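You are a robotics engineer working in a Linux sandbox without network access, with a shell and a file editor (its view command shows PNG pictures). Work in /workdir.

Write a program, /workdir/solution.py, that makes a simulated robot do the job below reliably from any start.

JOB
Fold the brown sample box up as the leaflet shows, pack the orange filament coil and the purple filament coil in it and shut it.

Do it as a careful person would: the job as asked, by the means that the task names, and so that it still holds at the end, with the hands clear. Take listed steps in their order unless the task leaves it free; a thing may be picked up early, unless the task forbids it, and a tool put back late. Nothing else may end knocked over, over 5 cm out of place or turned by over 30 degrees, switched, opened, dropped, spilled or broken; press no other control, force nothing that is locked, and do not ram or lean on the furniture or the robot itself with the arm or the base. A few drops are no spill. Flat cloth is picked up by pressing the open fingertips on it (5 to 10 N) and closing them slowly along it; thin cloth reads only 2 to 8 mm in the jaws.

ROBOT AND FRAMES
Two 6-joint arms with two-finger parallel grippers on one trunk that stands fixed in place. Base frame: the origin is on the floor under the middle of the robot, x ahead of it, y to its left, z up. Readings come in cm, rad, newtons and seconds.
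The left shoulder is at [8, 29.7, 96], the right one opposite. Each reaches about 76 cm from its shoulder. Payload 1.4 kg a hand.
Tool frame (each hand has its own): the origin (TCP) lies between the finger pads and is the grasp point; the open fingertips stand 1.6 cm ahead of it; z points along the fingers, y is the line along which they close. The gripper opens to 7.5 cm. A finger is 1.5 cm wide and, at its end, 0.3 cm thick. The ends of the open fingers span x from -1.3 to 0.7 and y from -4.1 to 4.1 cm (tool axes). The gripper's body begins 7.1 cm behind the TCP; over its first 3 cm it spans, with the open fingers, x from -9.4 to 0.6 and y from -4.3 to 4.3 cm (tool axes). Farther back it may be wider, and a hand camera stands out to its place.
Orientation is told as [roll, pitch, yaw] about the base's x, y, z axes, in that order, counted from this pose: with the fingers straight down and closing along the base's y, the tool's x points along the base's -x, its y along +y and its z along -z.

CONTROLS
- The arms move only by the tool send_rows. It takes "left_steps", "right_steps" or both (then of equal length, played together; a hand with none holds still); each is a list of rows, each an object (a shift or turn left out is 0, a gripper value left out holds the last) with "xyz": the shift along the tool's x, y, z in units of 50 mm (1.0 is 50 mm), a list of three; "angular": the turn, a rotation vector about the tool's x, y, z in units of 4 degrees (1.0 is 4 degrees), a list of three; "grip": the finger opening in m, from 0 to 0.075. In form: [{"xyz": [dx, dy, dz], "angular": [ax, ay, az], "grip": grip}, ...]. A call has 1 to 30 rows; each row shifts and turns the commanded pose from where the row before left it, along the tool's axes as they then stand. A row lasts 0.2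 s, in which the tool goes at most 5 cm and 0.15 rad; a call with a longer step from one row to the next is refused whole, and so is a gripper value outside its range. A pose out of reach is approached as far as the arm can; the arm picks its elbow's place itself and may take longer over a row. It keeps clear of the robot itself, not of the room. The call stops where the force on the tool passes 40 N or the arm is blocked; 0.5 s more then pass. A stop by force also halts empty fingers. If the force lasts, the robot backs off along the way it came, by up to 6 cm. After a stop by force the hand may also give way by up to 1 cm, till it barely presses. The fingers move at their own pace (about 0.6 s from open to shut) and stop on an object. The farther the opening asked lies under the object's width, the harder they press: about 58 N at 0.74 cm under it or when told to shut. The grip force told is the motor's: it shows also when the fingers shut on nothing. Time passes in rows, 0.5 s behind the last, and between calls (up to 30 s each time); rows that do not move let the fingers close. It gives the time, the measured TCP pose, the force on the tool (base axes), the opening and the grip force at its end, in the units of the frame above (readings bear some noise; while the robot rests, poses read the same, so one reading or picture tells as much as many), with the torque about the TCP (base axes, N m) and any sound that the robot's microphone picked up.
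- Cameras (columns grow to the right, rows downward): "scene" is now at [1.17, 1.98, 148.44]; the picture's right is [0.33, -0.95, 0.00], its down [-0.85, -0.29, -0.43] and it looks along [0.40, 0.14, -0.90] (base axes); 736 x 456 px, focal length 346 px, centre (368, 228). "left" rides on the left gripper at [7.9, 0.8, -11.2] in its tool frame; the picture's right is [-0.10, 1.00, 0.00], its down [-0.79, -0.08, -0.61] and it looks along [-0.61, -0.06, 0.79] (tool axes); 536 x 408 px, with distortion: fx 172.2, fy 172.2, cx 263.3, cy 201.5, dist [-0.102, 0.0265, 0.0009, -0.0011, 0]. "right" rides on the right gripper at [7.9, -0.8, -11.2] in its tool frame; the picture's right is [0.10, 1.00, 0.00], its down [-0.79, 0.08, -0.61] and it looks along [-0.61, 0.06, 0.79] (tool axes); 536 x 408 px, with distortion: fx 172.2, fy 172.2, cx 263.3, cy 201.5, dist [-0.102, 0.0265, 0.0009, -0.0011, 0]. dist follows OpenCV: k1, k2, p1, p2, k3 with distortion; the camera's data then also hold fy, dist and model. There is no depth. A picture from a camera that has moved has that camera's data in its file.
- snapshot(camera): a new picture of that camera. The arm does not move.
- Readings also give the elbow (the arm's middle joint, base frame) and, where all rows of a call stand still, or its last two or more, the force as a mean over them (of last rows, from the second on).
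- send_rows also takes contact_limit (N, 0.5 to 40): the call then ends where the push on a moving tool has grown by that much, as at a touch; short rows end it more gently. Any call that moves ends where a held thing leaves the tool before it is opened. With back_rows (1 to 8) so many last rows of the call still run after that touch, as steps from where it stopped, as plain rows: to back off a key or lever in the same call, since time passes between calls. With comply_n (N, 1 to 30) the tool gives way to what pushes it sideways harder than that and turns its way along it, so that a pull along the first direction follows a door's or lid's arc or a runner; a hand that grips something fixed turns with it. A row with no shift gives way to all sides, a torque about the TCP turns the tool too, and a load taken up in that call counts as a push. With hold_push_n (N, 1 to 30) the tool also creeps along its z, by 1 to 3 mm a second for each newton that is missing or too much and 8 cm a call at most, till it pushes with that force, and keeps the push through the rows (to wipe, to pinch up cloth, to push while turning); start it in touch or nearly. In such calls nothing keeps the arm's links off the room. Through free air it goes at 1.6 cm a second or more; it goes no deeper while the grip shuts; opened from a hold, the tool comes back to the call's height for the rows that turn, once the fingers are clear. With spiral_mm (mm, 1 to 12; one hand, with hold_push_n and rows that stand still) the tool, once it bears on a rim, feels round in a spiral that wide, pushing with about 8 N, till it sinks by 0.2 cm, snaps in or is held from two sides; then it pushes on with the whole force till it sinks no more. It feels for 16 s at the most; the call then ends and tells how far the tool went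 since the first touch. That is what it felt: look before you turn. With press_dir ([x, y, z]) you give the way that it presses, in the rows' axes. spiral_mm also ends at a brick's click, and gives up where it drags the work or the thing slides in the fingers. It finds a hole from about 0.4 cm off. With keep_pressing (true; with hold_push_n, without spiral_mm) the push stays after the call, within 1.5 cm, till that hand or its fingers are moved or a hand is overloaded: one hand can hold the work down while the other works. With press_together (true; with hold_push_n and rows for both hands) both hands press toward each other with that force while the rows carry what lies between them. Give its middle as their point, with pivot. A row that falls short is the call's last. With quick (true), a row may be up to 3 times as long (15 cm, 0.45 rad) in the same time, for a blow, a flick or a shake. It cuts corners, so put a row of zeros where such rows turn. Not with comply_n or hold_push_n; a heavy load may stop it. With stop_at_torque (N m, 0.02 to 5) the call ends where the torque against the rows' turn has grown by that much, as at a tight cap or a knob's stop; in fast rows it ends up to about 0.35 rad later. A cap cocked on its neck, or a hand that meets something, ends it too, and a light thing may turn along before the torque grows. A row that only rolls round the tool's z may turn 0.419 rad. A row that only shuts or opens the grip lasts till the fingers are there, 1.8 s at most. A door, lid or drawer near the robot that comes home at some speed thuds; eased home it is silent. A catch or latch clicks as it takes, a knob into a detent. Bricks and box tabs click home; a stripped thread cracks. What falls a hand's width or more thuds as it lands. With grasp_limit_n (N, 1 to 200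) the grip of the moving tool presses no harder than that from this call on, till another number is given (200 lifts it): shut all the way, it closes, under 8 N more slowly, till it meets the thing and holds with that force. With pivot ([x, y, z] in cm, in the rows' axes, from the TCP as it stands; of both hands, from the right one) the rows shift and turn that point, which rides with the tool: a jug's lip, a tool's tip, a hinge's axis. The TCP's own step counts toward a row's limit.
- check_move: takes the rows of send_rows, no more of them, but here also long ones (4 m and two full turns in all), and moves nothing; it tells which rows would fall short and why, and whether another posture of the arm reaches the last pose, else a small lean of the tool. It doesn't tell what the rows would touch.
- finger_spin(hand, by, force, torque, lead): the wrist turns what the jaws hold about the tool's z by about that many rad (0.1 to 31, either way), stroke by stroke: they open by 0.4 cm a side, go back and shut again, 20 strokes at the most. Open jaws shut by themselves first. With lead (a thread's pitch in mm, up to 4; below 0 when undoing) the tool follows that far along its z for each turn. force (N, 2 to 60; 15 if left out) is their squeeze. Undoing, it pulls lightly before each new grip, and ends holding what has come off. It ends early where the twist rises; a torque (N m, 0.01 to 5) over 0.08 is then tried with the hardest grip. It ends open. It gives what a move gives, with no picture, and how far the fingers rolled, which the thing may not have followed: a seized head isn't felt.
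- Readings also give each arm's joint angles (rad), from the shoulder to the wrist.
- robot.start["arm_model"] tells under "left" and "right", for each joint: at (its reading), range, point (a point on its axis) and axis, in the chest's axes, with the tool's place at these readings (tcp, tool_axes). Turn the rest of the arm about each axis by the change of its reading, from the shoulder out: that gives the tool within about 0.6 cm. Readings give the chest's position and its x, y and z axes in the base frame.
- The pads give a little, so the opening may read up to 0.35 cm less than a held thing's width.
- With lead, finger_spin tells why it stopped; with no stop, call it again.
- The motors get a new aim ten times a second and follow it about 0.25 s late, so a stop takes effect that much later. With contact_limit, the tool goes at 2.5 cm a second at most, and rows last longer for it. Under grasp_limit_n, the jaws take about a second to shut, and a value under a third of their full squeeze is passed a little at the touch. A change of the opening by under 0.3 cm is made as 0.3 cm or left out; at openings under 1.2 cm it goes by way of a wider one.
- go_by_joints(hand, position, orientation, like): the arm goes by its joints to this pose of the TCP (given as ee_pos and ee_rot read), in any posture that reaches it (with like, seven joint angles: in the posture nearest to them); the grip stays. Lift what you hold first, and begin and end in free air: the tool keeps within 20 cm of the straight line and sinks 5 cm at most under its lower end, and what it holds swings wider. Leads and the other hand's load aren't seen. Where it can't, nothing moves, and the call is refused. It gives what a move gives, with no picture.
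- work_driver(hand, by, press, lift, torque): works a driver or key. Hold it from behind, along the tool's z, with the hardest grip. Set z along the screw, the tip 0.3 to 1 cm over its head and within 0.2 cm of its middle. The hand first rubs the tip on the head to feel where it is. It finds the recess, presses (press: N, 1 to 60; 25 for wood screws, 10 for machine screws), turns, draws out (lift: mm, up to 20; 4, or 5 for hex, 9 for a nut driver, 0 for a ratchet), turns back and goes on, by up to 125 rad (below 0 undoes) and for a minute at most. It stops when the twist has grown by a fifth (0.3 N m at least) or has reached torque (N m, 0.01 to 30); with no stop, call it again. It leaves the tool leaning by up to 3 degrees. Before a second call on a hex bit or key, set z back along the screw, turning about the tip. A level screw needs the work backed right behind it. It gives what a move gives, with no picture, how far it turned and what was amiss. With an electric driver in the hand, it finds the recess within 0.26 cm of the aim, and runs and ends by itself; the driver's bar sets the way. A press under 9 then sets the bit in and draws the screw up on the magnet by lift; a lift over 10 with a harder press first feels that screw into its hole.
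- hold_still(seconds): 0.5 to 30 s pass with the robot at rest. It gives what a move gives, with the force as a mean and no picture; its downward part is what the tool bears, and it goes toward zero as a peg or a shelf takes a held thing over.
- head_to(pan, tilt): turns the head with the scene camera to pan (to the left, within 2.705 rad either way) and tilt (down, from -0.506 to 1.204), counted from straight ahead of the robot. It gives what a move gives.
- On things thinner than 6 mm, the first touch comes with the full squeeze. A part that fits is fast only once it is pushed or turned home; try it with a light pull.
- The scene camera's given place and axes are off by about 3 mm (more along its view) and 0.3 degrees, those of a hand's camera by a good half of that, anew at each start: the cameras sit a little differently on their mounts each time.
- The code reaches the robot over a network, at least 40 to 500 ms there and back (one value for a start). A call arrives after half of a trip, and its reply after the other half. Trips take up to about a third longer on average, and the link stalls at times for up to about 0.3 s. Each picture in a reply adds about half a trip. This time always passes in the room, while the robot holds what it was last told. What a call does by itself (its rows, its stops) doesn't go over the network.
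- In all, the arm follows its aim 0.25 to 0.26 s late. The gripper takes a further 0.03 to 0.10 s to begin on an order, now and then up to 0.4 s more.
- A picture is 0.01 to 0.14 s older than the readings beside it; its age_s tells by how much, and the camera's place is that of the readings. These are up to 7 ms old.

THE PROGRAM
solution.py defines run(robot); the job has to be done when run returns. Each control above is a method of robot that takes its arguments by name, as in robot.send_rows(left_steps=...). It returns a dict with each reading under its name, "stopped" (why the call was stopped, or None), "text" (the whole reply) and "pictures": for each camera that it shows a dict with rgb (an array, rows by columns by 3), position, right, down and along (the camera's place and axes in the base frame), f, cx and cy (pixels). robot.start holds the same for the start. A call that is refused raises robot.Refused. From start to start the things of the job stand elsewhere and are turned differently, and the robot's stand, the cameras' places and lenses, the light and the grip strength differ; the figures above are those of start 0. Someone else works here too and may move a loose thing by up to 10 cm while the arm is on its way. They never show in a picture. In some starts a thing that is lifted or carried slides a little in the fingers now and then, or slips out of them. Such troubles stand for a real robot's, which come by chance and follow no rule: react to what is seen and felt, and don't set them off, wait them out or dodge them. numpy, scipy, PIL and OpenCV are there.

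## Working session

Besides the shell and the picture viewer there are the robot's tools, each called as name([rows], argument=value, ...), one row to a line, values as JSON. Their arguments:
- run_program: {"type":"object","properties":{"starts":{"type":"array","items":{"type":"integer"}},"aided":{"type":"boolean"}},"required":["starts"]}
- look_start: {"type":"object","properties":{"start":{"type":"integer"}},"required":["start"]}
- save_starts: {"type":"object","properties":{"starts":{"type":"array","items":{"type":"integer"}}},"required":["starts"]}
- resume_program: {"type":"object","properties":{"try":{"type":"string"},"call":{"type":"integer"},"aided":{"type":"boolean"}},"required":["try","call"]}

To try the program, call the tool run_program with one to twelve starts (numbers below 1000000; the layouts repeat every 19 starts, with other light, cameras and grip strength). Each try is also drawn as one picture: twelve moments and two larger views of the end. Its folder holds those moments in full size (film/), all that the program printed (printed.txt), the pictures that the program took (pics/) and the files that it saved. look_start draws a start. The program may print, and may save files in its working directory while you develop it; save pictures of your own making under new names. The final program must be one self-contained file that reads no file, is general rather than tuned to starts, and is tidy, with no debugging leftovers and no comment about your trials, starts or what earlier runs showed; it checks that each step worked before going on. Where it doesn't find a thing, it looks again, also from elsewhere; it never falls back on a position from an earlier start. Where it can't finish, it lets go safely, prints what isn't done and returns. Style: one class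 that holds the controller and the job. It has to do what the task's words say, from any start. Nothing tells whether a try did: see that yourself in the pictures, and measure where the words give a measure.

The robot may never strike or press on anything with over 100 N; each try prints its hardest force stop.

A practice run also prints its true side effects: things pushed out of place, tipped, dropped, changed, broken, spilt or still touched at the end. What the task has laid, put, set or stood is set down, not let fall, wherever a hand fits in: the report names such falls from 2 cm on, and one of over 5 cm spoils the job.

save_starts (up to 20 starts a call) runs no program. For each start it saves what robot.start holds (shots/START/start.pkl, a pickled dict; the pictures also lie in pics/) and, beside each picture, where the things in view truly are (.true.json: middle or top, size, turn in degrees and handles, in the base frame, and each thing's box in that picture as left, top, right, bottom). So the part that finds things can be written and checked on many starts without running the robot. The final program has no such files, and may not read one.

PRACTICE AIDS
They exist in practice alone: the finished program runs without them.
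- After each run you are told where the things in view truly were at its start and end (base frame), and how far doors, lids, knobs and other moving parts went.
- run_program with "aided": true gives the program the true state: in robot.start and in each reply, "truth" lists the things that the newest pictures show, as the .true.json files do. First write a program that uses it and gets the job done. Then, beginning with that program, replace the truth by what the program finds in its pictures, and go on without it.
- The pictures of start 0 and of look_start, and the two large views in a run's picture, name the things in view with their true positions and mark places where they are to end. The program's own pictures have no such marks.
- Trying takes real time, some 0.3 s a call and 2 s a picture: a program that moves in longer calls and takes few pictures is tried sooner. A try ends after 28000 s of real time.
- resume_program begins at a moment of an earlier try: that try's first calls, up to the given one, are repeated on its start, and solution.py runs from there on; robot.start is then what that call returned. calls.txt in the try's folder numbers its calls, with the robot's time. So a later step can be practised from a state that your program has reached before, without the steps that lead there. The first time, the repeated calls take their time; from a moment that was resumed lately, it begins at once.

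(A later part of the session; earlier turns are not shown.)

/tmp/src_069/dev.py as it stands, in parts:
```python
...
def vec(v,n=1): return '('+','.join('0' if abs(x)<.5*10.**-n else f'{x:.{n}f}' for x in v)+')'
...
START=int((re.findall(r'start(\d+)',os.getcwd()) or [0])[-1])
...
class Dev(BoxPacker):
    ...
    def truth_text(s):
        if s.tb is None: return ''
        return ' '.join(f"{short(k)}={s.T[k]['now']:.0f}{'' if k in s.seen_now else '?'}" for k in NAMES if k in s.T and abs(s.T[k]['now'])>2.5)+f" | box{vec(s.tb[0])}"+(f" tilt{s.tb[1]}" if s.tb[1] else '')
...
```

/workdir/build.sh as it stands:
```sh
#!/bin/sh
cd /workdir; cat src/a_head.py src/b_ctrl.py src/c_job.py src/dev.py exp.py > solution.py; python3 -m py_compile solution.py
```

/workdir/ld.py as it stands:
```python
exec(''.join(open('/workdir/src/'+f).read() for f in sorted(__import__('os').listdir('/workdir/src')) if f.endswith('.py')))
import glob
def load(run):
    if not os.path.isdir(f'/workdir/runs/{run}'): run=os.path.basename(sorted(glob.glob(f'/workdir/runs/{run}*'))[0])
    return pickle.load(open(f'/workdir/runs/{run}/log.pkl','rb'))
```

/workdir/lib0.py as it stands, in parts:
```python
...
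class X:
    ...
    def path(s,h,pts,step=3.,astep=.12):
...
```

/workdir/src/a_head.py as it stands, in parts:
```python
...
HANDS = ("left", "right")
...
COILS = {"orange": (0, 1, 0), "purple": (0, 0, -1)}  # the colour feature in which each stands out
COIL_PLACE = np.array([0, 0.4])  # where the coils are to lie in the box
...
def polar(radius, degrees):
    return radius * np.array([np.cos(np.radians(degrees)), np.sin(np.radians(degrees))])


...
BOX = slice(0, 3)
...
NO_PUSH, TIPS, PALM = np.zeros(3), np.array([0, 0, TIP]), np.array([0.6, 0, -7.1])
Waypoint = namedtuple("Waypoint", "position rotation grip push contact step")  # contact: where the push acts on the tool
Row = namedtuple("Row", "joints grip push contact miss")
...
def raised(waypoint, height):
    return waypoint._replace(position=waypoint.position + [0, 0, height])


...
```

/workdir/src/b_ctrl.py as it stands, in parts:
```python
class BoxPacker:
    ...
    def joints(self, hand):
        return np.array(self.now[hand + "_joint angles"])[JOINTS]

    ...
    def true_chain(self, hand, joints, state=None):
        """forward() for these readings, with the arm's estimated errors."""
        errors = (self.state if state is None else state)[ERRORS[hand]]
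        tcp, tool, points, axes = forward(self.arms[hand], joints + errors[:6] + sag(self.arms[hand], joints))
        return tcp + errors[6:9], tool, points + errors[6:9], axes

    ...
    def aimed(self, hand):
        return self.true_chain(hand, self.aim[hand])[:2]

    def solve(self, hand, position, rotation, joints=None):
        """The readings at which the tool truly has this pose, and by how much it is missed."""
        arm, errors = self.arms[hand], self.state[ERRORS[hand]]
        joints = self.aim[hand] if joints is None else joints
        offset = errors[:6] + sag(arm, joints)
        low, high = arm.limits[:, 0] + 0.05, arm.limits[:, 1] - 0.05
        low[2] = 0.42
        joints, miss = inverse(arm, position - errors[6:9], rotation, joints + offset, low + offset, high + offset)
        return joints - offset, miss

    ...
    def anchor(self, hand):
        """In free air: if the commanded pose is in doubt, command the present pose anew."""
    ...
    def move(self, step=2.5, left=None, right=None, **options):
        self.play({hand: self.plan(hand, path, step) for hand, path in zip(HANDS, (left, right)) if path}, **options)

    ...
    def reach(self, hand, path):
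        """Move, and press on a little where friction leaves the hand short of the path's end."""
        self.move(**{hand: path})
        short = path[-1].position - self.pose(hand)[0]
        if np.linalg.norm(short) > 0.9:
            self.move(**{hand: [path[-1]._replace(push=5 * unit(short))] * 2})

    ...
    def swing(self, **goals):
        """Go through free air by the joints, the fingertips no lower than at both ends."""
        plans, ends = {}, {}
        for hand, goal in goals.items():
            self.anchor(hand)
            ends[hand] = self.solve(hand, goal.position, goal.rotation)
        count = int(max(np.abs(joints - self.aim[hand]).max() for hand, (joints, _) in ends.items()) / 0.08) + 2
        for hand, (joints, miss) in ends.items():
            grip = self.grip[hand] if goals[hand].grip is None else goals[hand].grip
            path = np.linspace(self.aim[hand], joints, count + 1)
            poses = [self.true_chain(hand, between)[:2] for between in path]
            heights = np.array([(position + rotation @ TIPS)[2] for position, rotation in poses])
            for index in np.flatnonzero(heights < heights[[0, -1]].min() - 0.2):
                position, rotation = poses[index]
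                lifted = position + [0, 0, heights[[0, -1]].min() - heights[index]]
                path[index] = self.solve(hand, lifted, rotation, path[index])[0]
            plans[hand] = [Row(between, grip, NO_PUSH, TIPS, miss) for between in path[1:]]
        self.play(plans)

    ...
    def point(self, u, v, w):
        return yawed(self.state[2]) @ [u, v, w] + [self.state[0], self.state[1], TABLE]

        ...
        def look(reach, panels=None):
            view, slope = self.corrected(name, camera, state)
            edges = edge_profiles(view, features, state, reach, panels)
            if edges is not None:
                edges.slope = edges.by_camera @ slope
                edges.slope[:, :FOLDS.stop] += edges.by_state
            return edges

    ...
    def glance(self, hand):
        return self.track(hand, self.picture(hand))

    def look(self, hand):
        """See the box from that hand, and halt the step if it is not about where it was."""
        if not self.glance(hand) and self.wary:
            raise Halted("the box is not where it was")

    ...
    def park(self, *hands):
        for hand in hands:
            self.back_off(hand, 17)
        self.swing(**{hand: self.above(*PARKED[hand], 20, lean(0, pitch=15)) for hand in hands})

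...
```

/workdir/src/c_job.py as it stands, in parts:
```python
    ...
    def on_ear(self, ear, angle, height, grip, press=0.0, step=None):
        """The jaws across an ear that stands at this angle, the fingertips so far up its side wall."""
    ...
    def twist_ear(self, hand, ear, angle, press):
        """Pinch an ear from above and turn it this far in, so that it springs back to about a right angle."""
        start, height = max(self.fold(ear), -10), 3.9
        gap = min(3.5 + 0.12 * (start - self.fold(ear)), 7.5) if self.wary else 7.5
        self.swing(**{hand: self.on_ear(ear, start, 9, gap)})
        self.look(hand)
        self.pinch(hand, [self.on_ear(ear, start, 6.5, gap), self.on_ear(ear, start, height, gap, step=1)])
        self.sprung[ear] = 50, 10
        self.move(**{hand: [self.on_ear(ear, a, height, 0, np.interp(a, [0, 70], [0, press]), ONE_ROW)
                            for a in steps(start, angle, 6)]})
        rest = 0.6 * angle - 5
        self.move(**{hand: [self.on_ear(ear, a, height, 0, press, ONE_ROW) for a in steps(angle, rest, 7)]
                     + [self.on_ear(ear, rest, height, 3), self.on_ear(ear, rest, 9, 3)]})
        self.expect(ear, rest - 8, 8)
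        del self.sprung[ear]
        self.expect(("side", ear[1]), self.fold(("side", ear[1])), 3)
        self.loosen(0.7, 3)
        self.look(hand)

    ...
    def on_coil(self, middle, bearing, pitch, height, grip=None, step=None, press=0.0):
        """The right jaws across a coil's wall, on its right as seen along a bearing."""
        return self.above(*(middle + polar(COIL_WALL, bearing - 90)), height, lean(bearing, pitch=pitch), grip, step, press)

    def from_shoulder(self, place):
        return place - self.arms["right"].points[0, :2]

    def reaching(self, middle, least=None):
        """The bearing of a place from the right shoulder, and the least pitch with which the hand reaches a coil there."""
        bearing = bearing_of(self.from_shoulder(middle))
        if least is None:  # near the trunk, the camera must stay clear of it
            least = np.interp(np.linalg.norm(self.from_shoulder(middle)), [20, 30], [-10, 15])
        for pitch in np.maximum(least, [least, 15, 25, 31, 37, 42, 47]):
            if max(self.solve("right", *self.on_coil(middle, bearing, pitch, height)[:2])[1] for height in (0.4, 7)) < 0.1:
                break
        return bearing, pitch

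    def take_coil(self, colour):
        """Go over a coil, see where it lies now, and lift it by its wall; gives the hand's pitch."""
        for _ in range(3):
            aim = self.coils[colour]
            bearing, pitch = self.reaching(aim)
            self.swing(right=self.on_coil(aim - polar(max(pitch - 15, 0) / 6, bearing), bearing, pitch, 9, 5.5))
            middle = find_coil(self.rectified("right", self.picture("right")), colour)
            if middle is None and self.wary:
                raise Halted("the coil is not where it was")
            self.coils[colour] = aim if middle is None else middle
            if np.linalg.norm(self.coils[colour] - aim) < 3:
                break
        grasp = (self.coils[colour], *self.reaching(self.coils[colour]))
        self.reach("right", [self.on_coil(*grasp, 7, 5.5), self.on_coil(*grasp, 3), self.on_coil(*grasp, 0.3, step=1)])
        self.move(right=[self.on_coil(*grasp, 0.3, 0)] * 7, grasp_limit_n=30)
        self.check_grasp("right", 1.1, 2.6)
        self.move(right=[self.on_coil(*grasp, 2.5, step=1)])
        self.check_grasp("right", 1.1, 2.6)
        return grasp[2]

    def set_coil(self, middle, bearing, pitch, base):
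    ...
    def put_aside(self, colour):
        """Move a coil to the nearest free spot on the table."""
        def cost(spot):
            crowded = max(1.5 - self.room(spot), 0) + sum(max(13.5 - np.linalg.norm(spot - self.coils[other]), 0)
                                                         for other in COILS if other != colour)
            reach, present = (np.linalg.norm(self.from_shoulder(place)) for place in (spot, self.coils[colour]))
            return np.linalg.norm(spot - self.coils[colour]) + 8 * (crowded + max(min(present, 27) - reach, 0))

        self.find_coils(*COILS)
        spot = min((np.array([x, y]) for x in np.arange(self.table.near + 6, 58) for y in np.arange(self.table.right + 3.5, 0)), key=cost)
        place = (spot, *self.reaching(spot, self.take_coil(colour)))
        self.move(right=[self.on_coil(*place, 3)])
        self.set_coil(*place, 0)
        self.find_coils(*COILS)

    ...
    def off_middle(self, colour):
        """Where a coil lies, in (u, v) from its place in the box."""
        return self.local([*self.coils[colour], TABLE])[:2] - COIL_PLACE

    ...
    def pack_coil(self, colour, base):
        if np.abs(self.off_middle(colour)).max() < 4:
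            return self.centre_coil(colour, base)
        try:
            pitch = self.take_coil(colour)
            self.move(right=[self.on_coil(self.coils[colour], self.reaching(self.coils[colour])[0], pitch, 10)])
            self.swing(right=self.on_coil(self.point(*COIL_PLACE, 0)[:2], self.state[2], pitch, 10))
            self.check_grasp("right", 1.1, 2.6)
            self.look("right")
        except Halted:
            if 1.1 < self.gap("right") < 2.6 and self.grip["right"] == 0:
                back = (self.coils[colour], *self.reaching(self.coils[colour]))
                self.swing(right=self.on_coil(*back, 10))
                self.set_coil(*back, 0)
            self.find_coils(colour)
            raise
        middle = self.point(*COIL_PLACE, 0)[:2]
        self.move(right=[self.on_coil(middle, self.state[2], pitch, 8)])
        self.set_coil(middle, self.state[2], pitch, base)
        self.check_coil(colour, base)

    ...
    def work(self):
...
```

View /workdir/v/a.png

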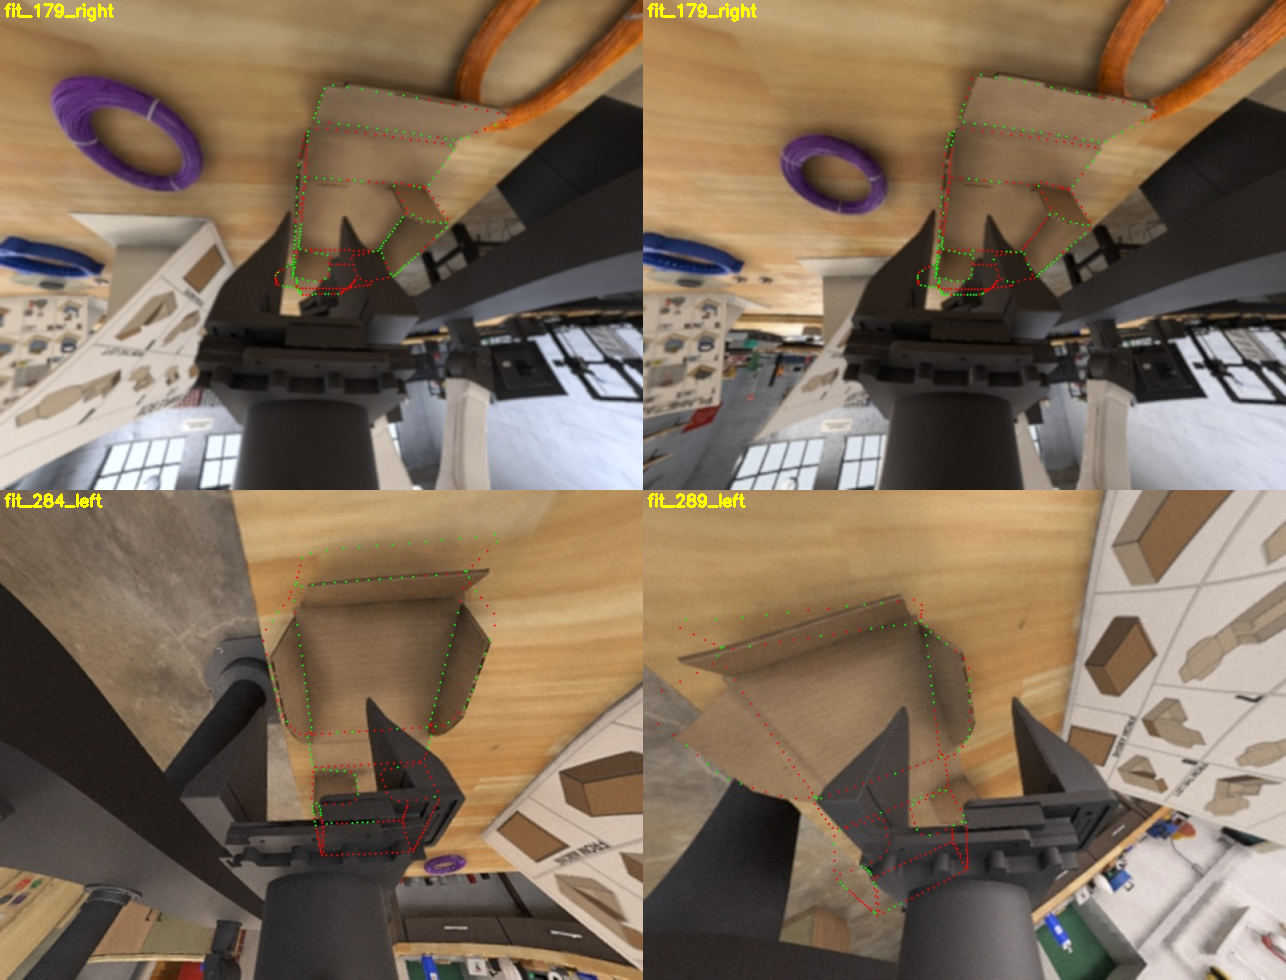

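```bash
cd /workdir && cat > ed.py <<'E'
def sub(path,pairs):
    s=open('/workdir/src/'+path).read()
    for a,b in pairs:
        assert s.count(a)==1,(s.count(a),a)
        s=s.replace(a,b)
    open('/workdir/src/'+path,'w').write(s)
E
python3 - <<'E'
from ed import sub
sub('b_ctrl.py',[
('''        plans, ends = {}, {}
        for hand, goal in goals.items():
            self.anchor(hand)
''','''        def height(position, rotation):
            return (position + rotation @ TIPS)[2]

        plans, ends, lowest = {}, {}, {}
        for hand, goal in goals.items():
            lowest[hand] = min(height(*self.aimed(hand)), height(*goal[:2]))
            self.anchor(hand)
'''),
('''            path = np.linspace(self.aim[hand], joints, count + 1)
            poses = [self.true_chain(hand, between)[:2] for between in path]
            heights = np.array([(position + rotation @ TIPS)[2] for position, rotation in poses])
            for index in np.flatnonzero(heights < heights[[0, -1]].min() - 0.2):
                position, rotation = poses[index]
                lifted = position + [0, 0, heights[[0, -1]].min() - heights[index]]
                path[index] = self.solve(hand, lifted, rotation, path[index])[0]
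            plans[hand] = [Row(between, grip, NO_PUSH, TIPS, miss) for between in path[1:]]
''','''            path = np.linspace(self.aim[hand], joints, count + 1)[1:]
            for between in path[:-1]:
                position, rotation = self.true_chain(hand, between)[:2]
                sunk = lowest[hand] - height(position, rotation)
                if sunk > 0.2:
                    between[:] = self.solve(hand, position + [0, 0, sunk], rotation, between)[0]
            plans[hand] = [Row(between, grip, NO_PUSH, TIPS, miss) for between in path]
'''),
])
sub('c_job.py',[
('''        self.swing(**{hand: self.on_ear(ear, start, 9, gap)})
        self.look(hand)
''','''        self.swing(**{hand: self.on_ear(ear, start, 9, gap)})
        self.glance(hand)
'''),
('''    def from_shoulder(self, place):''','''    def over_coil(self, middle, bearing, pitch, height, grip=None):
        """The right hand high over a coil; over a far one it stays back a little, so that the arm is not stretched."""
        return self.on_coil(middle - polar(max(pitch - 15, 0) / 6, bearing), bearing, pitch, height, grip)

    def from_shoulder(self, place):'''),
('''        """The bearing of a place from the right shoulder, and the least pitch with which the hand reaches a coil there."""''',
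'''        """The bearing of a place from the right shoulder, and the least pitch that reaches a coil there with a bent elbow."""'''),
('''            if max(self.solve("right", *self.on_coil(middle, bearing, pitch, height)[:2])[1] for height in (0.4, 7)) < 0.1:
                break
''','''            joints, miss = self.solve("right", *self.on_coil(middle, bearing, pitch, 4)[:2])
            if miss < 0.1 and joints[ELBOW] > (0.85 if pitch < 40 else 0.55):
                break
'''),
('''            bearing, pitch = self.reaching(aim)
            self.swing(right=self.on_coil(aim - polar(max(pitch - 15, 0) / 6, bearing), bearing, pitch, 9, 5.5))
''','''            self.swing(right=self.over_coil(aim, *self.reaching(aim), 9, 5.5))
'''),
('''[self.on_coil(*grasp, 7, 5.5), self.on_coil(*grasp, 3), self.on_coil(*grasp, 0.3, step=1)])''',
'''[self.over_coil(*grasp, 8, 5.5), self.on_coil(*grasp, 4), self.on_coil(*grasp, 0.3, step=1)])'''),
('''            self.move(right=[self.on_coil(self.coils[colour], self.reaching(self.coils[colour])[0], pitch, 10)])
            self.swing(right=self.on_coil(self.point(*COIL_PLACE, 0)[:2], self.state[2], pitch, 10))
''','''            self.reach("right", [self.over_coil(self.coils[colour], *self.reaching(self.coils[colour]), 12)])
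            self.swing(right=self.on_coil(self.point(*COIL_PLACE, 0)[:2], self.state[2], pitch, 11.5))
'''),
('''                self.swing(right=self.on_coil(*back, 10))
''','''                self.swing(right=self.over_coil(*back, 12))
'''),
])
sub('b_ctrl.py',[('low[2] = 0.42','low[ELBOW] = 0.42')])
E
grep -n "^JOINTS" src/a_head.py; sed -i '/^JOINTS = /a ELBOW = 2' src/a_head.py; sed -n 1,175p src/a_head.py
```

```text
20:JOINTS = [0, 1, 3, 4, 5, 6]
"""Fold a flat mailer box, pack two filament coils in it and shut it.

Lengths are in cm. The box frame has its origin on the table under the middle of the box's floor:
u runs towards the far side wall, v towards the lid, w up. Side -1 is near the robot, side +1 far.
"""
import re
from collections import namedtuple
from contextlib import suppress
from types import SimpleNamespace

import cv2
import numpy as np
from scipy.spatial.transform import Rotation

TABLE = 74.0
CARD = 0.3
TIP = 1.6  # the fingertips stand this far ahead of the TCP
HANDS = ("left", "right")
DOWN = np.diag([-1.0, 1.0, -1.0])
JOINTS = [0, 1, 3, 4, 5, 6]
ELBOW = 2
COIL_RADIUS, COIL_WALL, COIL_HEIGHT = 5.4, 4.55, 1.7  # the wall's middle lies at COIL_WALL
COILS = {"orange": (0, 1, 0), "purple": (0, 0, -1)}  # the colour feature in which each stands out
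COIL_PLACE = np.array([0, 0.4])  # where the coils are to lie in the box
EAR_IN = 62  # an ear that is folded this far lets the wall behind it come up
EMPTY = 0.12  # jaws that read less hold no card
FOUND, SURE = 0.52, 0.58  # a picture shows the box, or beyond doubt, if this share of its edges is found
PARKED = {"left": (27, 46), "right": (27, -40)}
HEAD_TURNS = ((0.15, 1.12), (0.55, 1.0), (-0.3, 1.0))
CELL = 0.3  # a view from above has one pixel for so much of the table
TOP_X, TOP_Y = np.arange(12, 90, CELL), np.arange(-55, 75, CELL)


def unit(vector):
    vector = np.asarray(vector, float)
    return vector / np.maximum(np.linalg.norm(vector, axis=-1, keepdims=True), 1e-9)


def turn(rotvec):
    """The rotation matrix of a rotation vector."""
    return cv2.Rodrigues(np.asarray(rotvec, float))[0]


def rotvec(matrix):
    return Rotation.from_matrix(matrix).as_rotvec()


def about(axis, degrees):
    return turn(unit(axis) * np.radians(degrees))


def yawed(degrees):
    return about([0, 0, 1], degrees)


def polar(radius, degrees):
    return radius * np.array([np.cos(np.radians(degrees)), np.sin(np.radians(degrees))])


def bearing_of(vector):
    return np.degrees(np.arctan2(vector[1], vector[0]))


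def steps(start, end, most):
    """Evenly spaced values after start up to end, at most so far apart."""
    return np.linspace(start, end, int(abs(end - start) / most) + 2)[1:]


def nearest_rotation(matrix):
    left, _, right = np.linalg.svd(np.asarray(matrix, float))
    return left @ right


def box_panels():
    """name: (parent, a point on the crease, the crease's axis, outline), all on the flat blank."""
    def mirrored(half):
        return half + [(-u, v) for u, v in reversed(half)]

    panels = {
        "floor": (None, (0, 0), (1, 0), mirrored([(7.65, -8.15), (7.65, 8.15)])),
        "front": ("floor", (0, -8.15), (-1, 0), mirrored([(7.65, -13.96), (7.65, -8.15)])),
        "top": ("front", (0, -13.96), (-1, 0), mirrored([(7.35, -14.64), (7.35, -13.96)])),
        "inner": ("top", (0, -14.64), (-1, 0), mirrored([(7.15, -20.25), (7.3, -14.64)])),
        "back": ("floor", (0, 8.15), (1, 0), mirrored([(7.65, 8.15), (7.65, 13.97)])),
        "lid": ("back", (0, 13.97), (1, 0), mirrored([(7.2, 13.97), (7.2, 29.29)])),
        "flap": ("lid", (0, 29.29), (1, 0), mirrored([(6.75, 29.29), (5.6, 34.3)])),
    }
    side = [(7.65, -7.82), (13.45, -7.82), (13.45, 7.82), (7.65, 7.82)]
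    ear = [(7.95, 7.82), (13.25, 7.82), (13.25, 12.1), (12.2, 13.72), (7.95, 13.72)]
    wing = [(7.2, 14.55), (8.2, 14.7), (9.3, 15.4), (10.9, 17.4), (12.2, 19.9), (12.2, 26.6), (7.2, 28.6)]
    for s in (-1, 1):
        panels["side", s] = ("floor", (7.65 * s, 0), (0, -s), [(s * u, v) for u, v in side])
        panels["wing", s] = ("lid", (7.2 * s, 0), (0, -s), [(s * u, v) for u, v in wing])
        for end in (-1, 1):
            panels["ear", s, end] = (("side", s), (0, 7.82 * end), (end, 0), [(s * u, end * v) for u, v in ear])
    return panels


PANELS = box_panels()


def panel_frames(folds):
    """name: (rotation, shift) that carry a point of the flat blank's mid-plane into the box frame."""
    frames = {None: (np.eye(3), np.array([0, 0, CARD / 2]))}
    for name, (parent, point, axis, _) in PANELS.items():
        rotation, shift = frames[parent]
        fold = about([*axis, 0], folds.get(name, 0.0))
        point = np.array([*point, 0.0])
        frames[name] = (rotation @ fold, shift + rotation @ (point - fold @ point))
    return frames


def panel_sides(name):
    """The start, end and outward normal of each side of a panel's outline."""
    corners = np.array(PANELS[name][3], float)
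    ends = np.roll(corners, -1, 0)
    normals = unit((ends - corners)[:, ::-1]) * [1, -1]
    normals *= np.sign(((corners - corners.mean(0)) * normals).sum(1))[:, None]
    return corners, ends, normals


def edge_samples(spacing):
    """Points along cut edges and creases: panel, point, direction, outward normal, is a crease."""
    def on_crease(name, point):
        _, origin, axis, outline = PANELS[name]
        off = np.subtract(outline + [point], origin)
        across, along = off @ [axis[1], -axis[0]], off @ axis
        hinged = along[:-1][np.abs(across[:-1]) < 0.01]
        return name != "floor" and abs(across[-1]) < 0.01 and hinged.min() < along[-1] < hinged.max()

    found = []
    for index, name in enumerate(PANELS):
        children = [child for child in PANELS if PANELS[child][0] == name]
        for start, end, normal in zip(*panel_sides(name)):
            length = np.linalg.norm(end - start)
            count = int(length / spacing)
            for part in (np.arange(count) + 0.5) / max(count, 1):
                point = start + part * (end - start)
                if not any(on_crease(child, point) for child in children):
                    found.append((index, [*point, 0], [*unit(end - start), 0], [*normal, 0], on_crease(name, point)))
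    return [np.array(column) for column in zip(*found)]


SIDES = {name: panel_sides(name) for name in PANELS}
SAMPLES = edge_samples(0.9)
NAMES = list(PANELS)
CARRIED = np.eye(len(NAMES), dtype=bool)  # [panel, crease]: folding that crease moves that panel
for _index, _name in enumerate(NAMES[1:], 1):
    CARRIED[_index] |= CARRIED[NAMES.index(PANELS[_name][0])]

# The estimate: the box's x, y and yaw, the folds (degrees), and for each arm its errors
# (six joint zeros in rad, the base's shift, the camera's shift on its mount), then the head camera's shift and turn.
BOX = slice(0, 3)
FOLDS = slice(3, 3 + len(NAMES))
ERRORS = {"left": slice(FOLDS.stop, FOLDS.stop + 12), "right": slice(FOLDS.stop + 12, FOLDS.stop + 24)}
HEAD = slice(FOLDS.stop + 24, FOLDS.stop + 30)
SIZE = HEAD.stop
JOINT_FRICTION = np.array([0.006, 0.020, 0.016, 0.032, 0.016, 0.019])  # rad that a joint trails its command
JOINT_STIFFNESS = np.array([8000, 8000, 8000, 760, 760, 760])  # N cm per rad
MOST_LEAD = 13  # a command farther than this from the tool counts as a blocked arm
ASTRAY = 3  # a hand in free air this far from its aim has lost its commanded pose
MOST_MISSED = 4  # a move that falls short of its poses by more than this in all is halted
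ONE_ROW = 99  # a step so long that a waypoint takes a single row
NO_PUSH, TIPS, PALM = np.zeros(3), np.array([0, 0, TIP]), np.array([0.6, 0, -7.1])
Waypoint = namedtuple("Waypoint", "position rotation grip push contact step")  # contact: where the push acts on the tool
Row = namedtuple("Row", "joints grip push contact miss")
Fit = namedtuple("Fit", "share state cov")

# Where the left hand works on the panels that it raises from the table: a point on the crease, the bearing
# away from it, the panel's width, the tool's yaw, and how far the tool may roll there.
Crease = namedtuple("Crease", "place bearing width yaw roll")
CREASES = {"flap": Crease((0, 29.29), 90, 5.0, 0, 60), "inner": Crease((-2, -14.55), -90, 5.7, 0, 45),
           **{("side", s): Crease((7.65 * s, 3), 90 - 90 * s, 5.8, -90, 55) for s in (-1, 1)},
           **{("wing", s): Crease((7.2 * s, 23), 90 - 90 * s, 5.0, -90, 60) for s in (-1, 1)}}
```

```bash
cd /workdir && python3 - <<'E'
from ed import sub
sub('c_job.py',[
('''lift it by its wall; gives the hand's pitch."""''','''lift it by its wall; gives its place and the hand's bearing and pitch."""'''),
('        return grasp[2]\n','        return grasp\n'),
('self.reaching(spot, self.take_coil(colour)))','self.reaching(spot, self.take_coil(colour)[2]))'),
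('''            pitch = self.take_coil(colour)
            self.reach("right", [self.over_coil(self.coils[colour], *self.reaching(self.coils[colour]), 12)])
''','''            *origin, pitch = self.take_coil(colour)
            self.reach("right", [self.over_coil(*origin, pitch, 12)])
'''),
])
E
sh build.sh; cat > t8.py <<'E'
from ld import *
for d in sorted(glob.glob('/workdir/runs/0[67]*_start*')):
    if not os.path.exists(d+'/log.pkl') or d.split('/')[-1]<'066': continue
    try: log=pickle.load(open(d+'/log.pkl','rb'))
    except Exception: continue
    last={}; out=[]
    for e in log:
        r=e['reply']
        if 'right_ee_pos' in r: ee=[np.array(r[h+'_ee_pos']) for h in HANDS]
        for t in r.get('truth',[]):
            if t['name'] in('orange filament coil','purple filament coil','brown sample box'):
                c=np.array(t['centre']); k=t['name'][:3]
                near=min(np.linalg.norm(c-p) for p in ee)
                if k in last and np.linalg.norm(c-last[k][0])>1.5 and min(near,last[k][2])>(9 if k!='bro' else 30): out.append(f"{k} #{last[k][1]}-{e['n']} {vec(last[k][0])}->{vec(c)}")
                if k in last and e['n']-last[k][1]>1: pass
                last[k]=(c,e['n'],near)
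    if out: print(d.split('/')[-1],*out,sep=' | ')
E
python3 t8.py | cut -c1-400; df -h /workdir | tail -1
```

```text
066_start0 | ora #331-332 (36.6,6.5,75.1)->(34.1,7.7,75.1)
068_start3 | ora #361-362 (38.4,6.0,75.1)->(38.2,4.4,75.1) | pur #361-362 (37.8,6.4,76.8)->(37.6,4.8,76.8) | ora #364-365 (38.2,4.4,75.1)->(38.8,2.1,75.1) | pur #364-365 (37.7,4.7,76.8)->(38.3,2.5,76.8) | ora #367-368 (38.9,2.1,75.1)->(39.6,0.5,75.1) | ora #381-382 (39.6,1.7,76.2)->(27.5,38.2,78.6) | pur #381-382 (39.1,1.7,77.9)->(26.7,35.8,79.4)
070_start489 | bro #399-400 (40.8,5.7,74.1)->(27.3,18.2,9.6) | ora #399-400 (40.5,6.0,75.1)->(9.7,36.8,4.9) | ora #400-401 (9.7,36.8,4.9)->(2.7,31.7,5.2) | bro #401-402 (27.4,18.3,9.6)->(28.8,19.8,8.3) | ora #401-402 (2.7,31.7,5.2)->(2.6,34.5,5.4) | ora #402-403 (2.6,34.5,5.4)->(12.1,34.7,0.9)
/dev/vda        252G   12G   70G  15% /
```

```bash
cd /workdir && cat > exp.py <<'E'
def experiment(d):
    def really_move(off):
        old=d.state[BOX].copy(); d.p('SCENARIO move box by',off)
        try:
            (d.shift_box if d.clicks else d.drag_box)(old+off); d.park(*HANDS)
        except Halted as e: d.p('SCENARIO move halted',e)
        d.state[BOX]=old; d.p('SCENARIO moved',d.truth_text())
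    def before(name,act,when=lambda *a:True):
        f=getattr(d,name); left=[1]
        def g(*a,**k):
            if left and when(*a): left.pop(); act()
            return f(*a,**k)
        setattr(d,name,g)
    def after(name,act,when=lambda *a:True):
        f=getattr(d,name); left=[1]
        def g(*a,**k):
            r=f(*a,**k)
            if left and when(*a): left.pop(); act()
            return r
        setattr(d,name,g)
    def shift_est(off): d.state[BOX]+=off; d.p('SCENARIO estimate shifted',off)
    def shift_coil(off):
        for c in COILS:
            if np.abs(d.off_middle(c)).max()>4: d.coils[c]=d.coils[c]+off
        d.p('SCENARIO coil shifted',off)
    def drop(place=None):
        d.p('SCENARIO drop',place); p,R=d.aimed('right')
        if place is not None: d.swing(right=d.on_coil(d.point(*place,0)[:2],d.state[2],25,10))
        p,R=d.aimed('right'); w=Waypoint(p,R,4,NO_PUSH,TIPS,None); d.move(right=[w]*4); d.move(right=[w._replace(grip=0)]*6)
    k=START%6
    if k==0:
        after('locate',lambda:shift_est([7,-6,10]))
        before('fold_ears',lambda:really_move([3,9,10]))
        before('raise_panel',lambda:really_move([4,8,-8]),lambda n,*a:n==('wing',1))
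        before('pack',lambda:really_move([2,8,10]))
        before('take_coil',lambda:shift_coil([-5,8]),lambda *a:d.clicks)
    if k==1:
        before('raise_side',lambda:really_move([4,-7,-10]),lambda s:s<0)
        before('fold_front',lambda:really_move([3,9,-10]))
        before('raise_back',lambda:really_move([-2,9,10]))
        before('shut',lambda:really_move([4,7,-10]))
        after('take_coil',drop,lambda *a:d.clicks)
    if k==2: after('take_coil',lambda:(d.move(right=[raised(Waypoint(*d.aimed('right'),0,NO_PUSH,TIPS,None),8)]),drop((0,-6))),lambda *a:d.clicks)
    if k==3: after('take_coil',lambda:(d.move(right=[raised(Waypoint(*d.aimed('right'),0,NO_PUSH,TIPS,None),8)]),drop((1,0))),lambda *a:d.clicks)
    if k==4: after('take_coil',lambda:(d.move(right=[raised(Waypoint(*d.aimed('right'),0,NO_PUSH,TIPS,None),8)]),drop((3,-11))),lambda *a:d.clicks)
    if k==5:
        before('take_coil',lambda:shift_coil([6,-7]),lambda *a:d.clicks)
        before('raise_panel',lambda:really_move([3,-7,8]),lambda n,*a:n=='inner')
        before('raise_panel',lambda:really_move([3,8,8]),lambda n,*a:n=='flap')
        before('tuck_ears',lambda:really_move([3,4,-8]))
        before('fold_last_ear',lambda:really_move([1,5,8]))
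    d.work()
E
sh build.sh; python3 -c "
for n in range(700,800):
    if n%19 in (14,2,17,12,16,11): print(n,n%19,n%6,end=' | ')"; sed -n 175,425p src/a_head.py | grep -n "def find_coil" -A45
```

```text
700 16 4 | 701 17 5 | 705 2 3 | 714 11 0 | 715 12 1 | 717 14 3 | 719 16 5 | 720 17 0 | 724 2 4 | 733 11 1 | 734 12 2 | 736 14 4 | 738 16 0 | 739 17 1 | 743 2 5 | 752 11 2 | 753 12 3 | 755 14 5 | 757 16 1 | 758 17 2 | 762 2 0 | 771 11 3 | 772 12 4 | 774 14 0 | 776 16 2 | 777 17 3 | 781 2 1 | 790 11 4 | 791 12 5 | 793 14 1 | 795 16 3 | 796 17 4 | 109:def find_coil(camera, colour, base=0.0):
110-    """The middle of a level ring of this colour whose underside is so high, or None."""
111-    view = top_view(camera, base + COIL_HEIGHT / 2)
112-    tint = view @ np.float32(COILS[colour])
113-    tint = np.clip(tint - (np.median(tint[tint > 0.3]) if colour == "orange" and (tint > 0.3).any() else 0), 0, 2)
114-    radius = np.hypot(*np.mgrid[-24:25, -24:25]) * CELL
115-    inside, wall, outside = (cv2.filter2D(tint, -1, np.float32(band / band.sum()), borderType=cv2.BORDER_CONSTANT)
116-                             for band in (radius < 3.2, np.abs(radius - COIL_WALL) < 0.85, np.abs(radius - 6.5) < 0.6))
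117-    score, middle = peak_of(cv2.GaussianBlur(wall - np.maximum(inside, outside), (0, 0), 1))
118-    return middle if score > 0.45 else None
119-
120-
121-def find_table(camera):
122-    """The x of the table's near edge, the y of its right edge, and the x at which the white leaflet begins."""
123-    view = top_view(camera)
124-
125-    def edge(places, lines, inside):
126-        profile = np.percentile(lines @ [1, 0.3, 0.5], 70, axis=1)
127-        on_table = profile > np.median(profile[np.abs(places - inside) < 6]) - 0.27
128-        return places[np.cumsum(np.where(on_table, 1, -1)[places < inside]).argmin()]
129-
130-    near = edge(TOP_X, view[:, np.abs(TOP_Y - 12) < 30], 44)
131-    right = edge(TOP_Y, view[np.abs(TOP_X - near - 25) < 20].swapaxes(0, 1), -8)
132-    wood = np.median(view[np.abs(TOP_X - near - 20) < 18][:, np.abs(TOP_Y - right - 30) < 28], (0, 1))
133-    white = (view[..., 1] < 0.5 * wood[1]) & (view[..., 0] > wood[0] - 0.15) & (view[..., 2] > -0.6)
134-    white = cv2.morphologyEx(np.uint8(white), cv2.MORPH_OPEN, np.ones((2, 8), np.uint8))
135-    rows = white[:, np.abs(TOP_Y - 22) < 18].any(1) & (TOP_X > near + 20)
136-    return SimpleNamespace(near=near, right=right, far=TOP_X[rows.argmax() if rows.any() else -1])
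137-
138-
139-def likely_places(camera, state, turns, count=4):
140-    """Where the box's edges, turned by any of so many degrees, best match the picture: x, y and yaw."""
141-    edges = edge_profiles(camera, colour_features(camera.rgb), state, 0)
142-    if edges is None:
143-        return []
144-    ends = [point + (point - camera.position) * (point[:, 2:] - TABLE) / (camera.position[2] - point[:, 2:])
145-            for point in (edges.point, edges.point + 0.1 * edges.along)]
146-    points, directions = (ends[0][:, :2] - state[:2]) @ [1, 1j], unit(ends[1] - ends[0])[:, :2] @ [1, 1j]
147-    view = top_view(camera)
148-    normals = cv2.Sobel(view, -1, 0, 1, scale=1 / 8) + 1j * cv2.Sobel(view, -1, 1, 0, scale=1 / 8)
149-    field = -(normals ** 2).sum(2)
150-    field *= (view[..., 1] > 0.25) / (np.abs(field) + 0.03 ** 2)
151-    field = cv2.GaussianBlur(np.dstack([field.real, field.imag]).astype(np.float32), (0, 0), 1.2)
152-    reach, found = int(np.abs(points).max() / CELL) + 2, []
153-    for angle in turns:
154-        spin = np.exp(1j * np.radians(angle))
```

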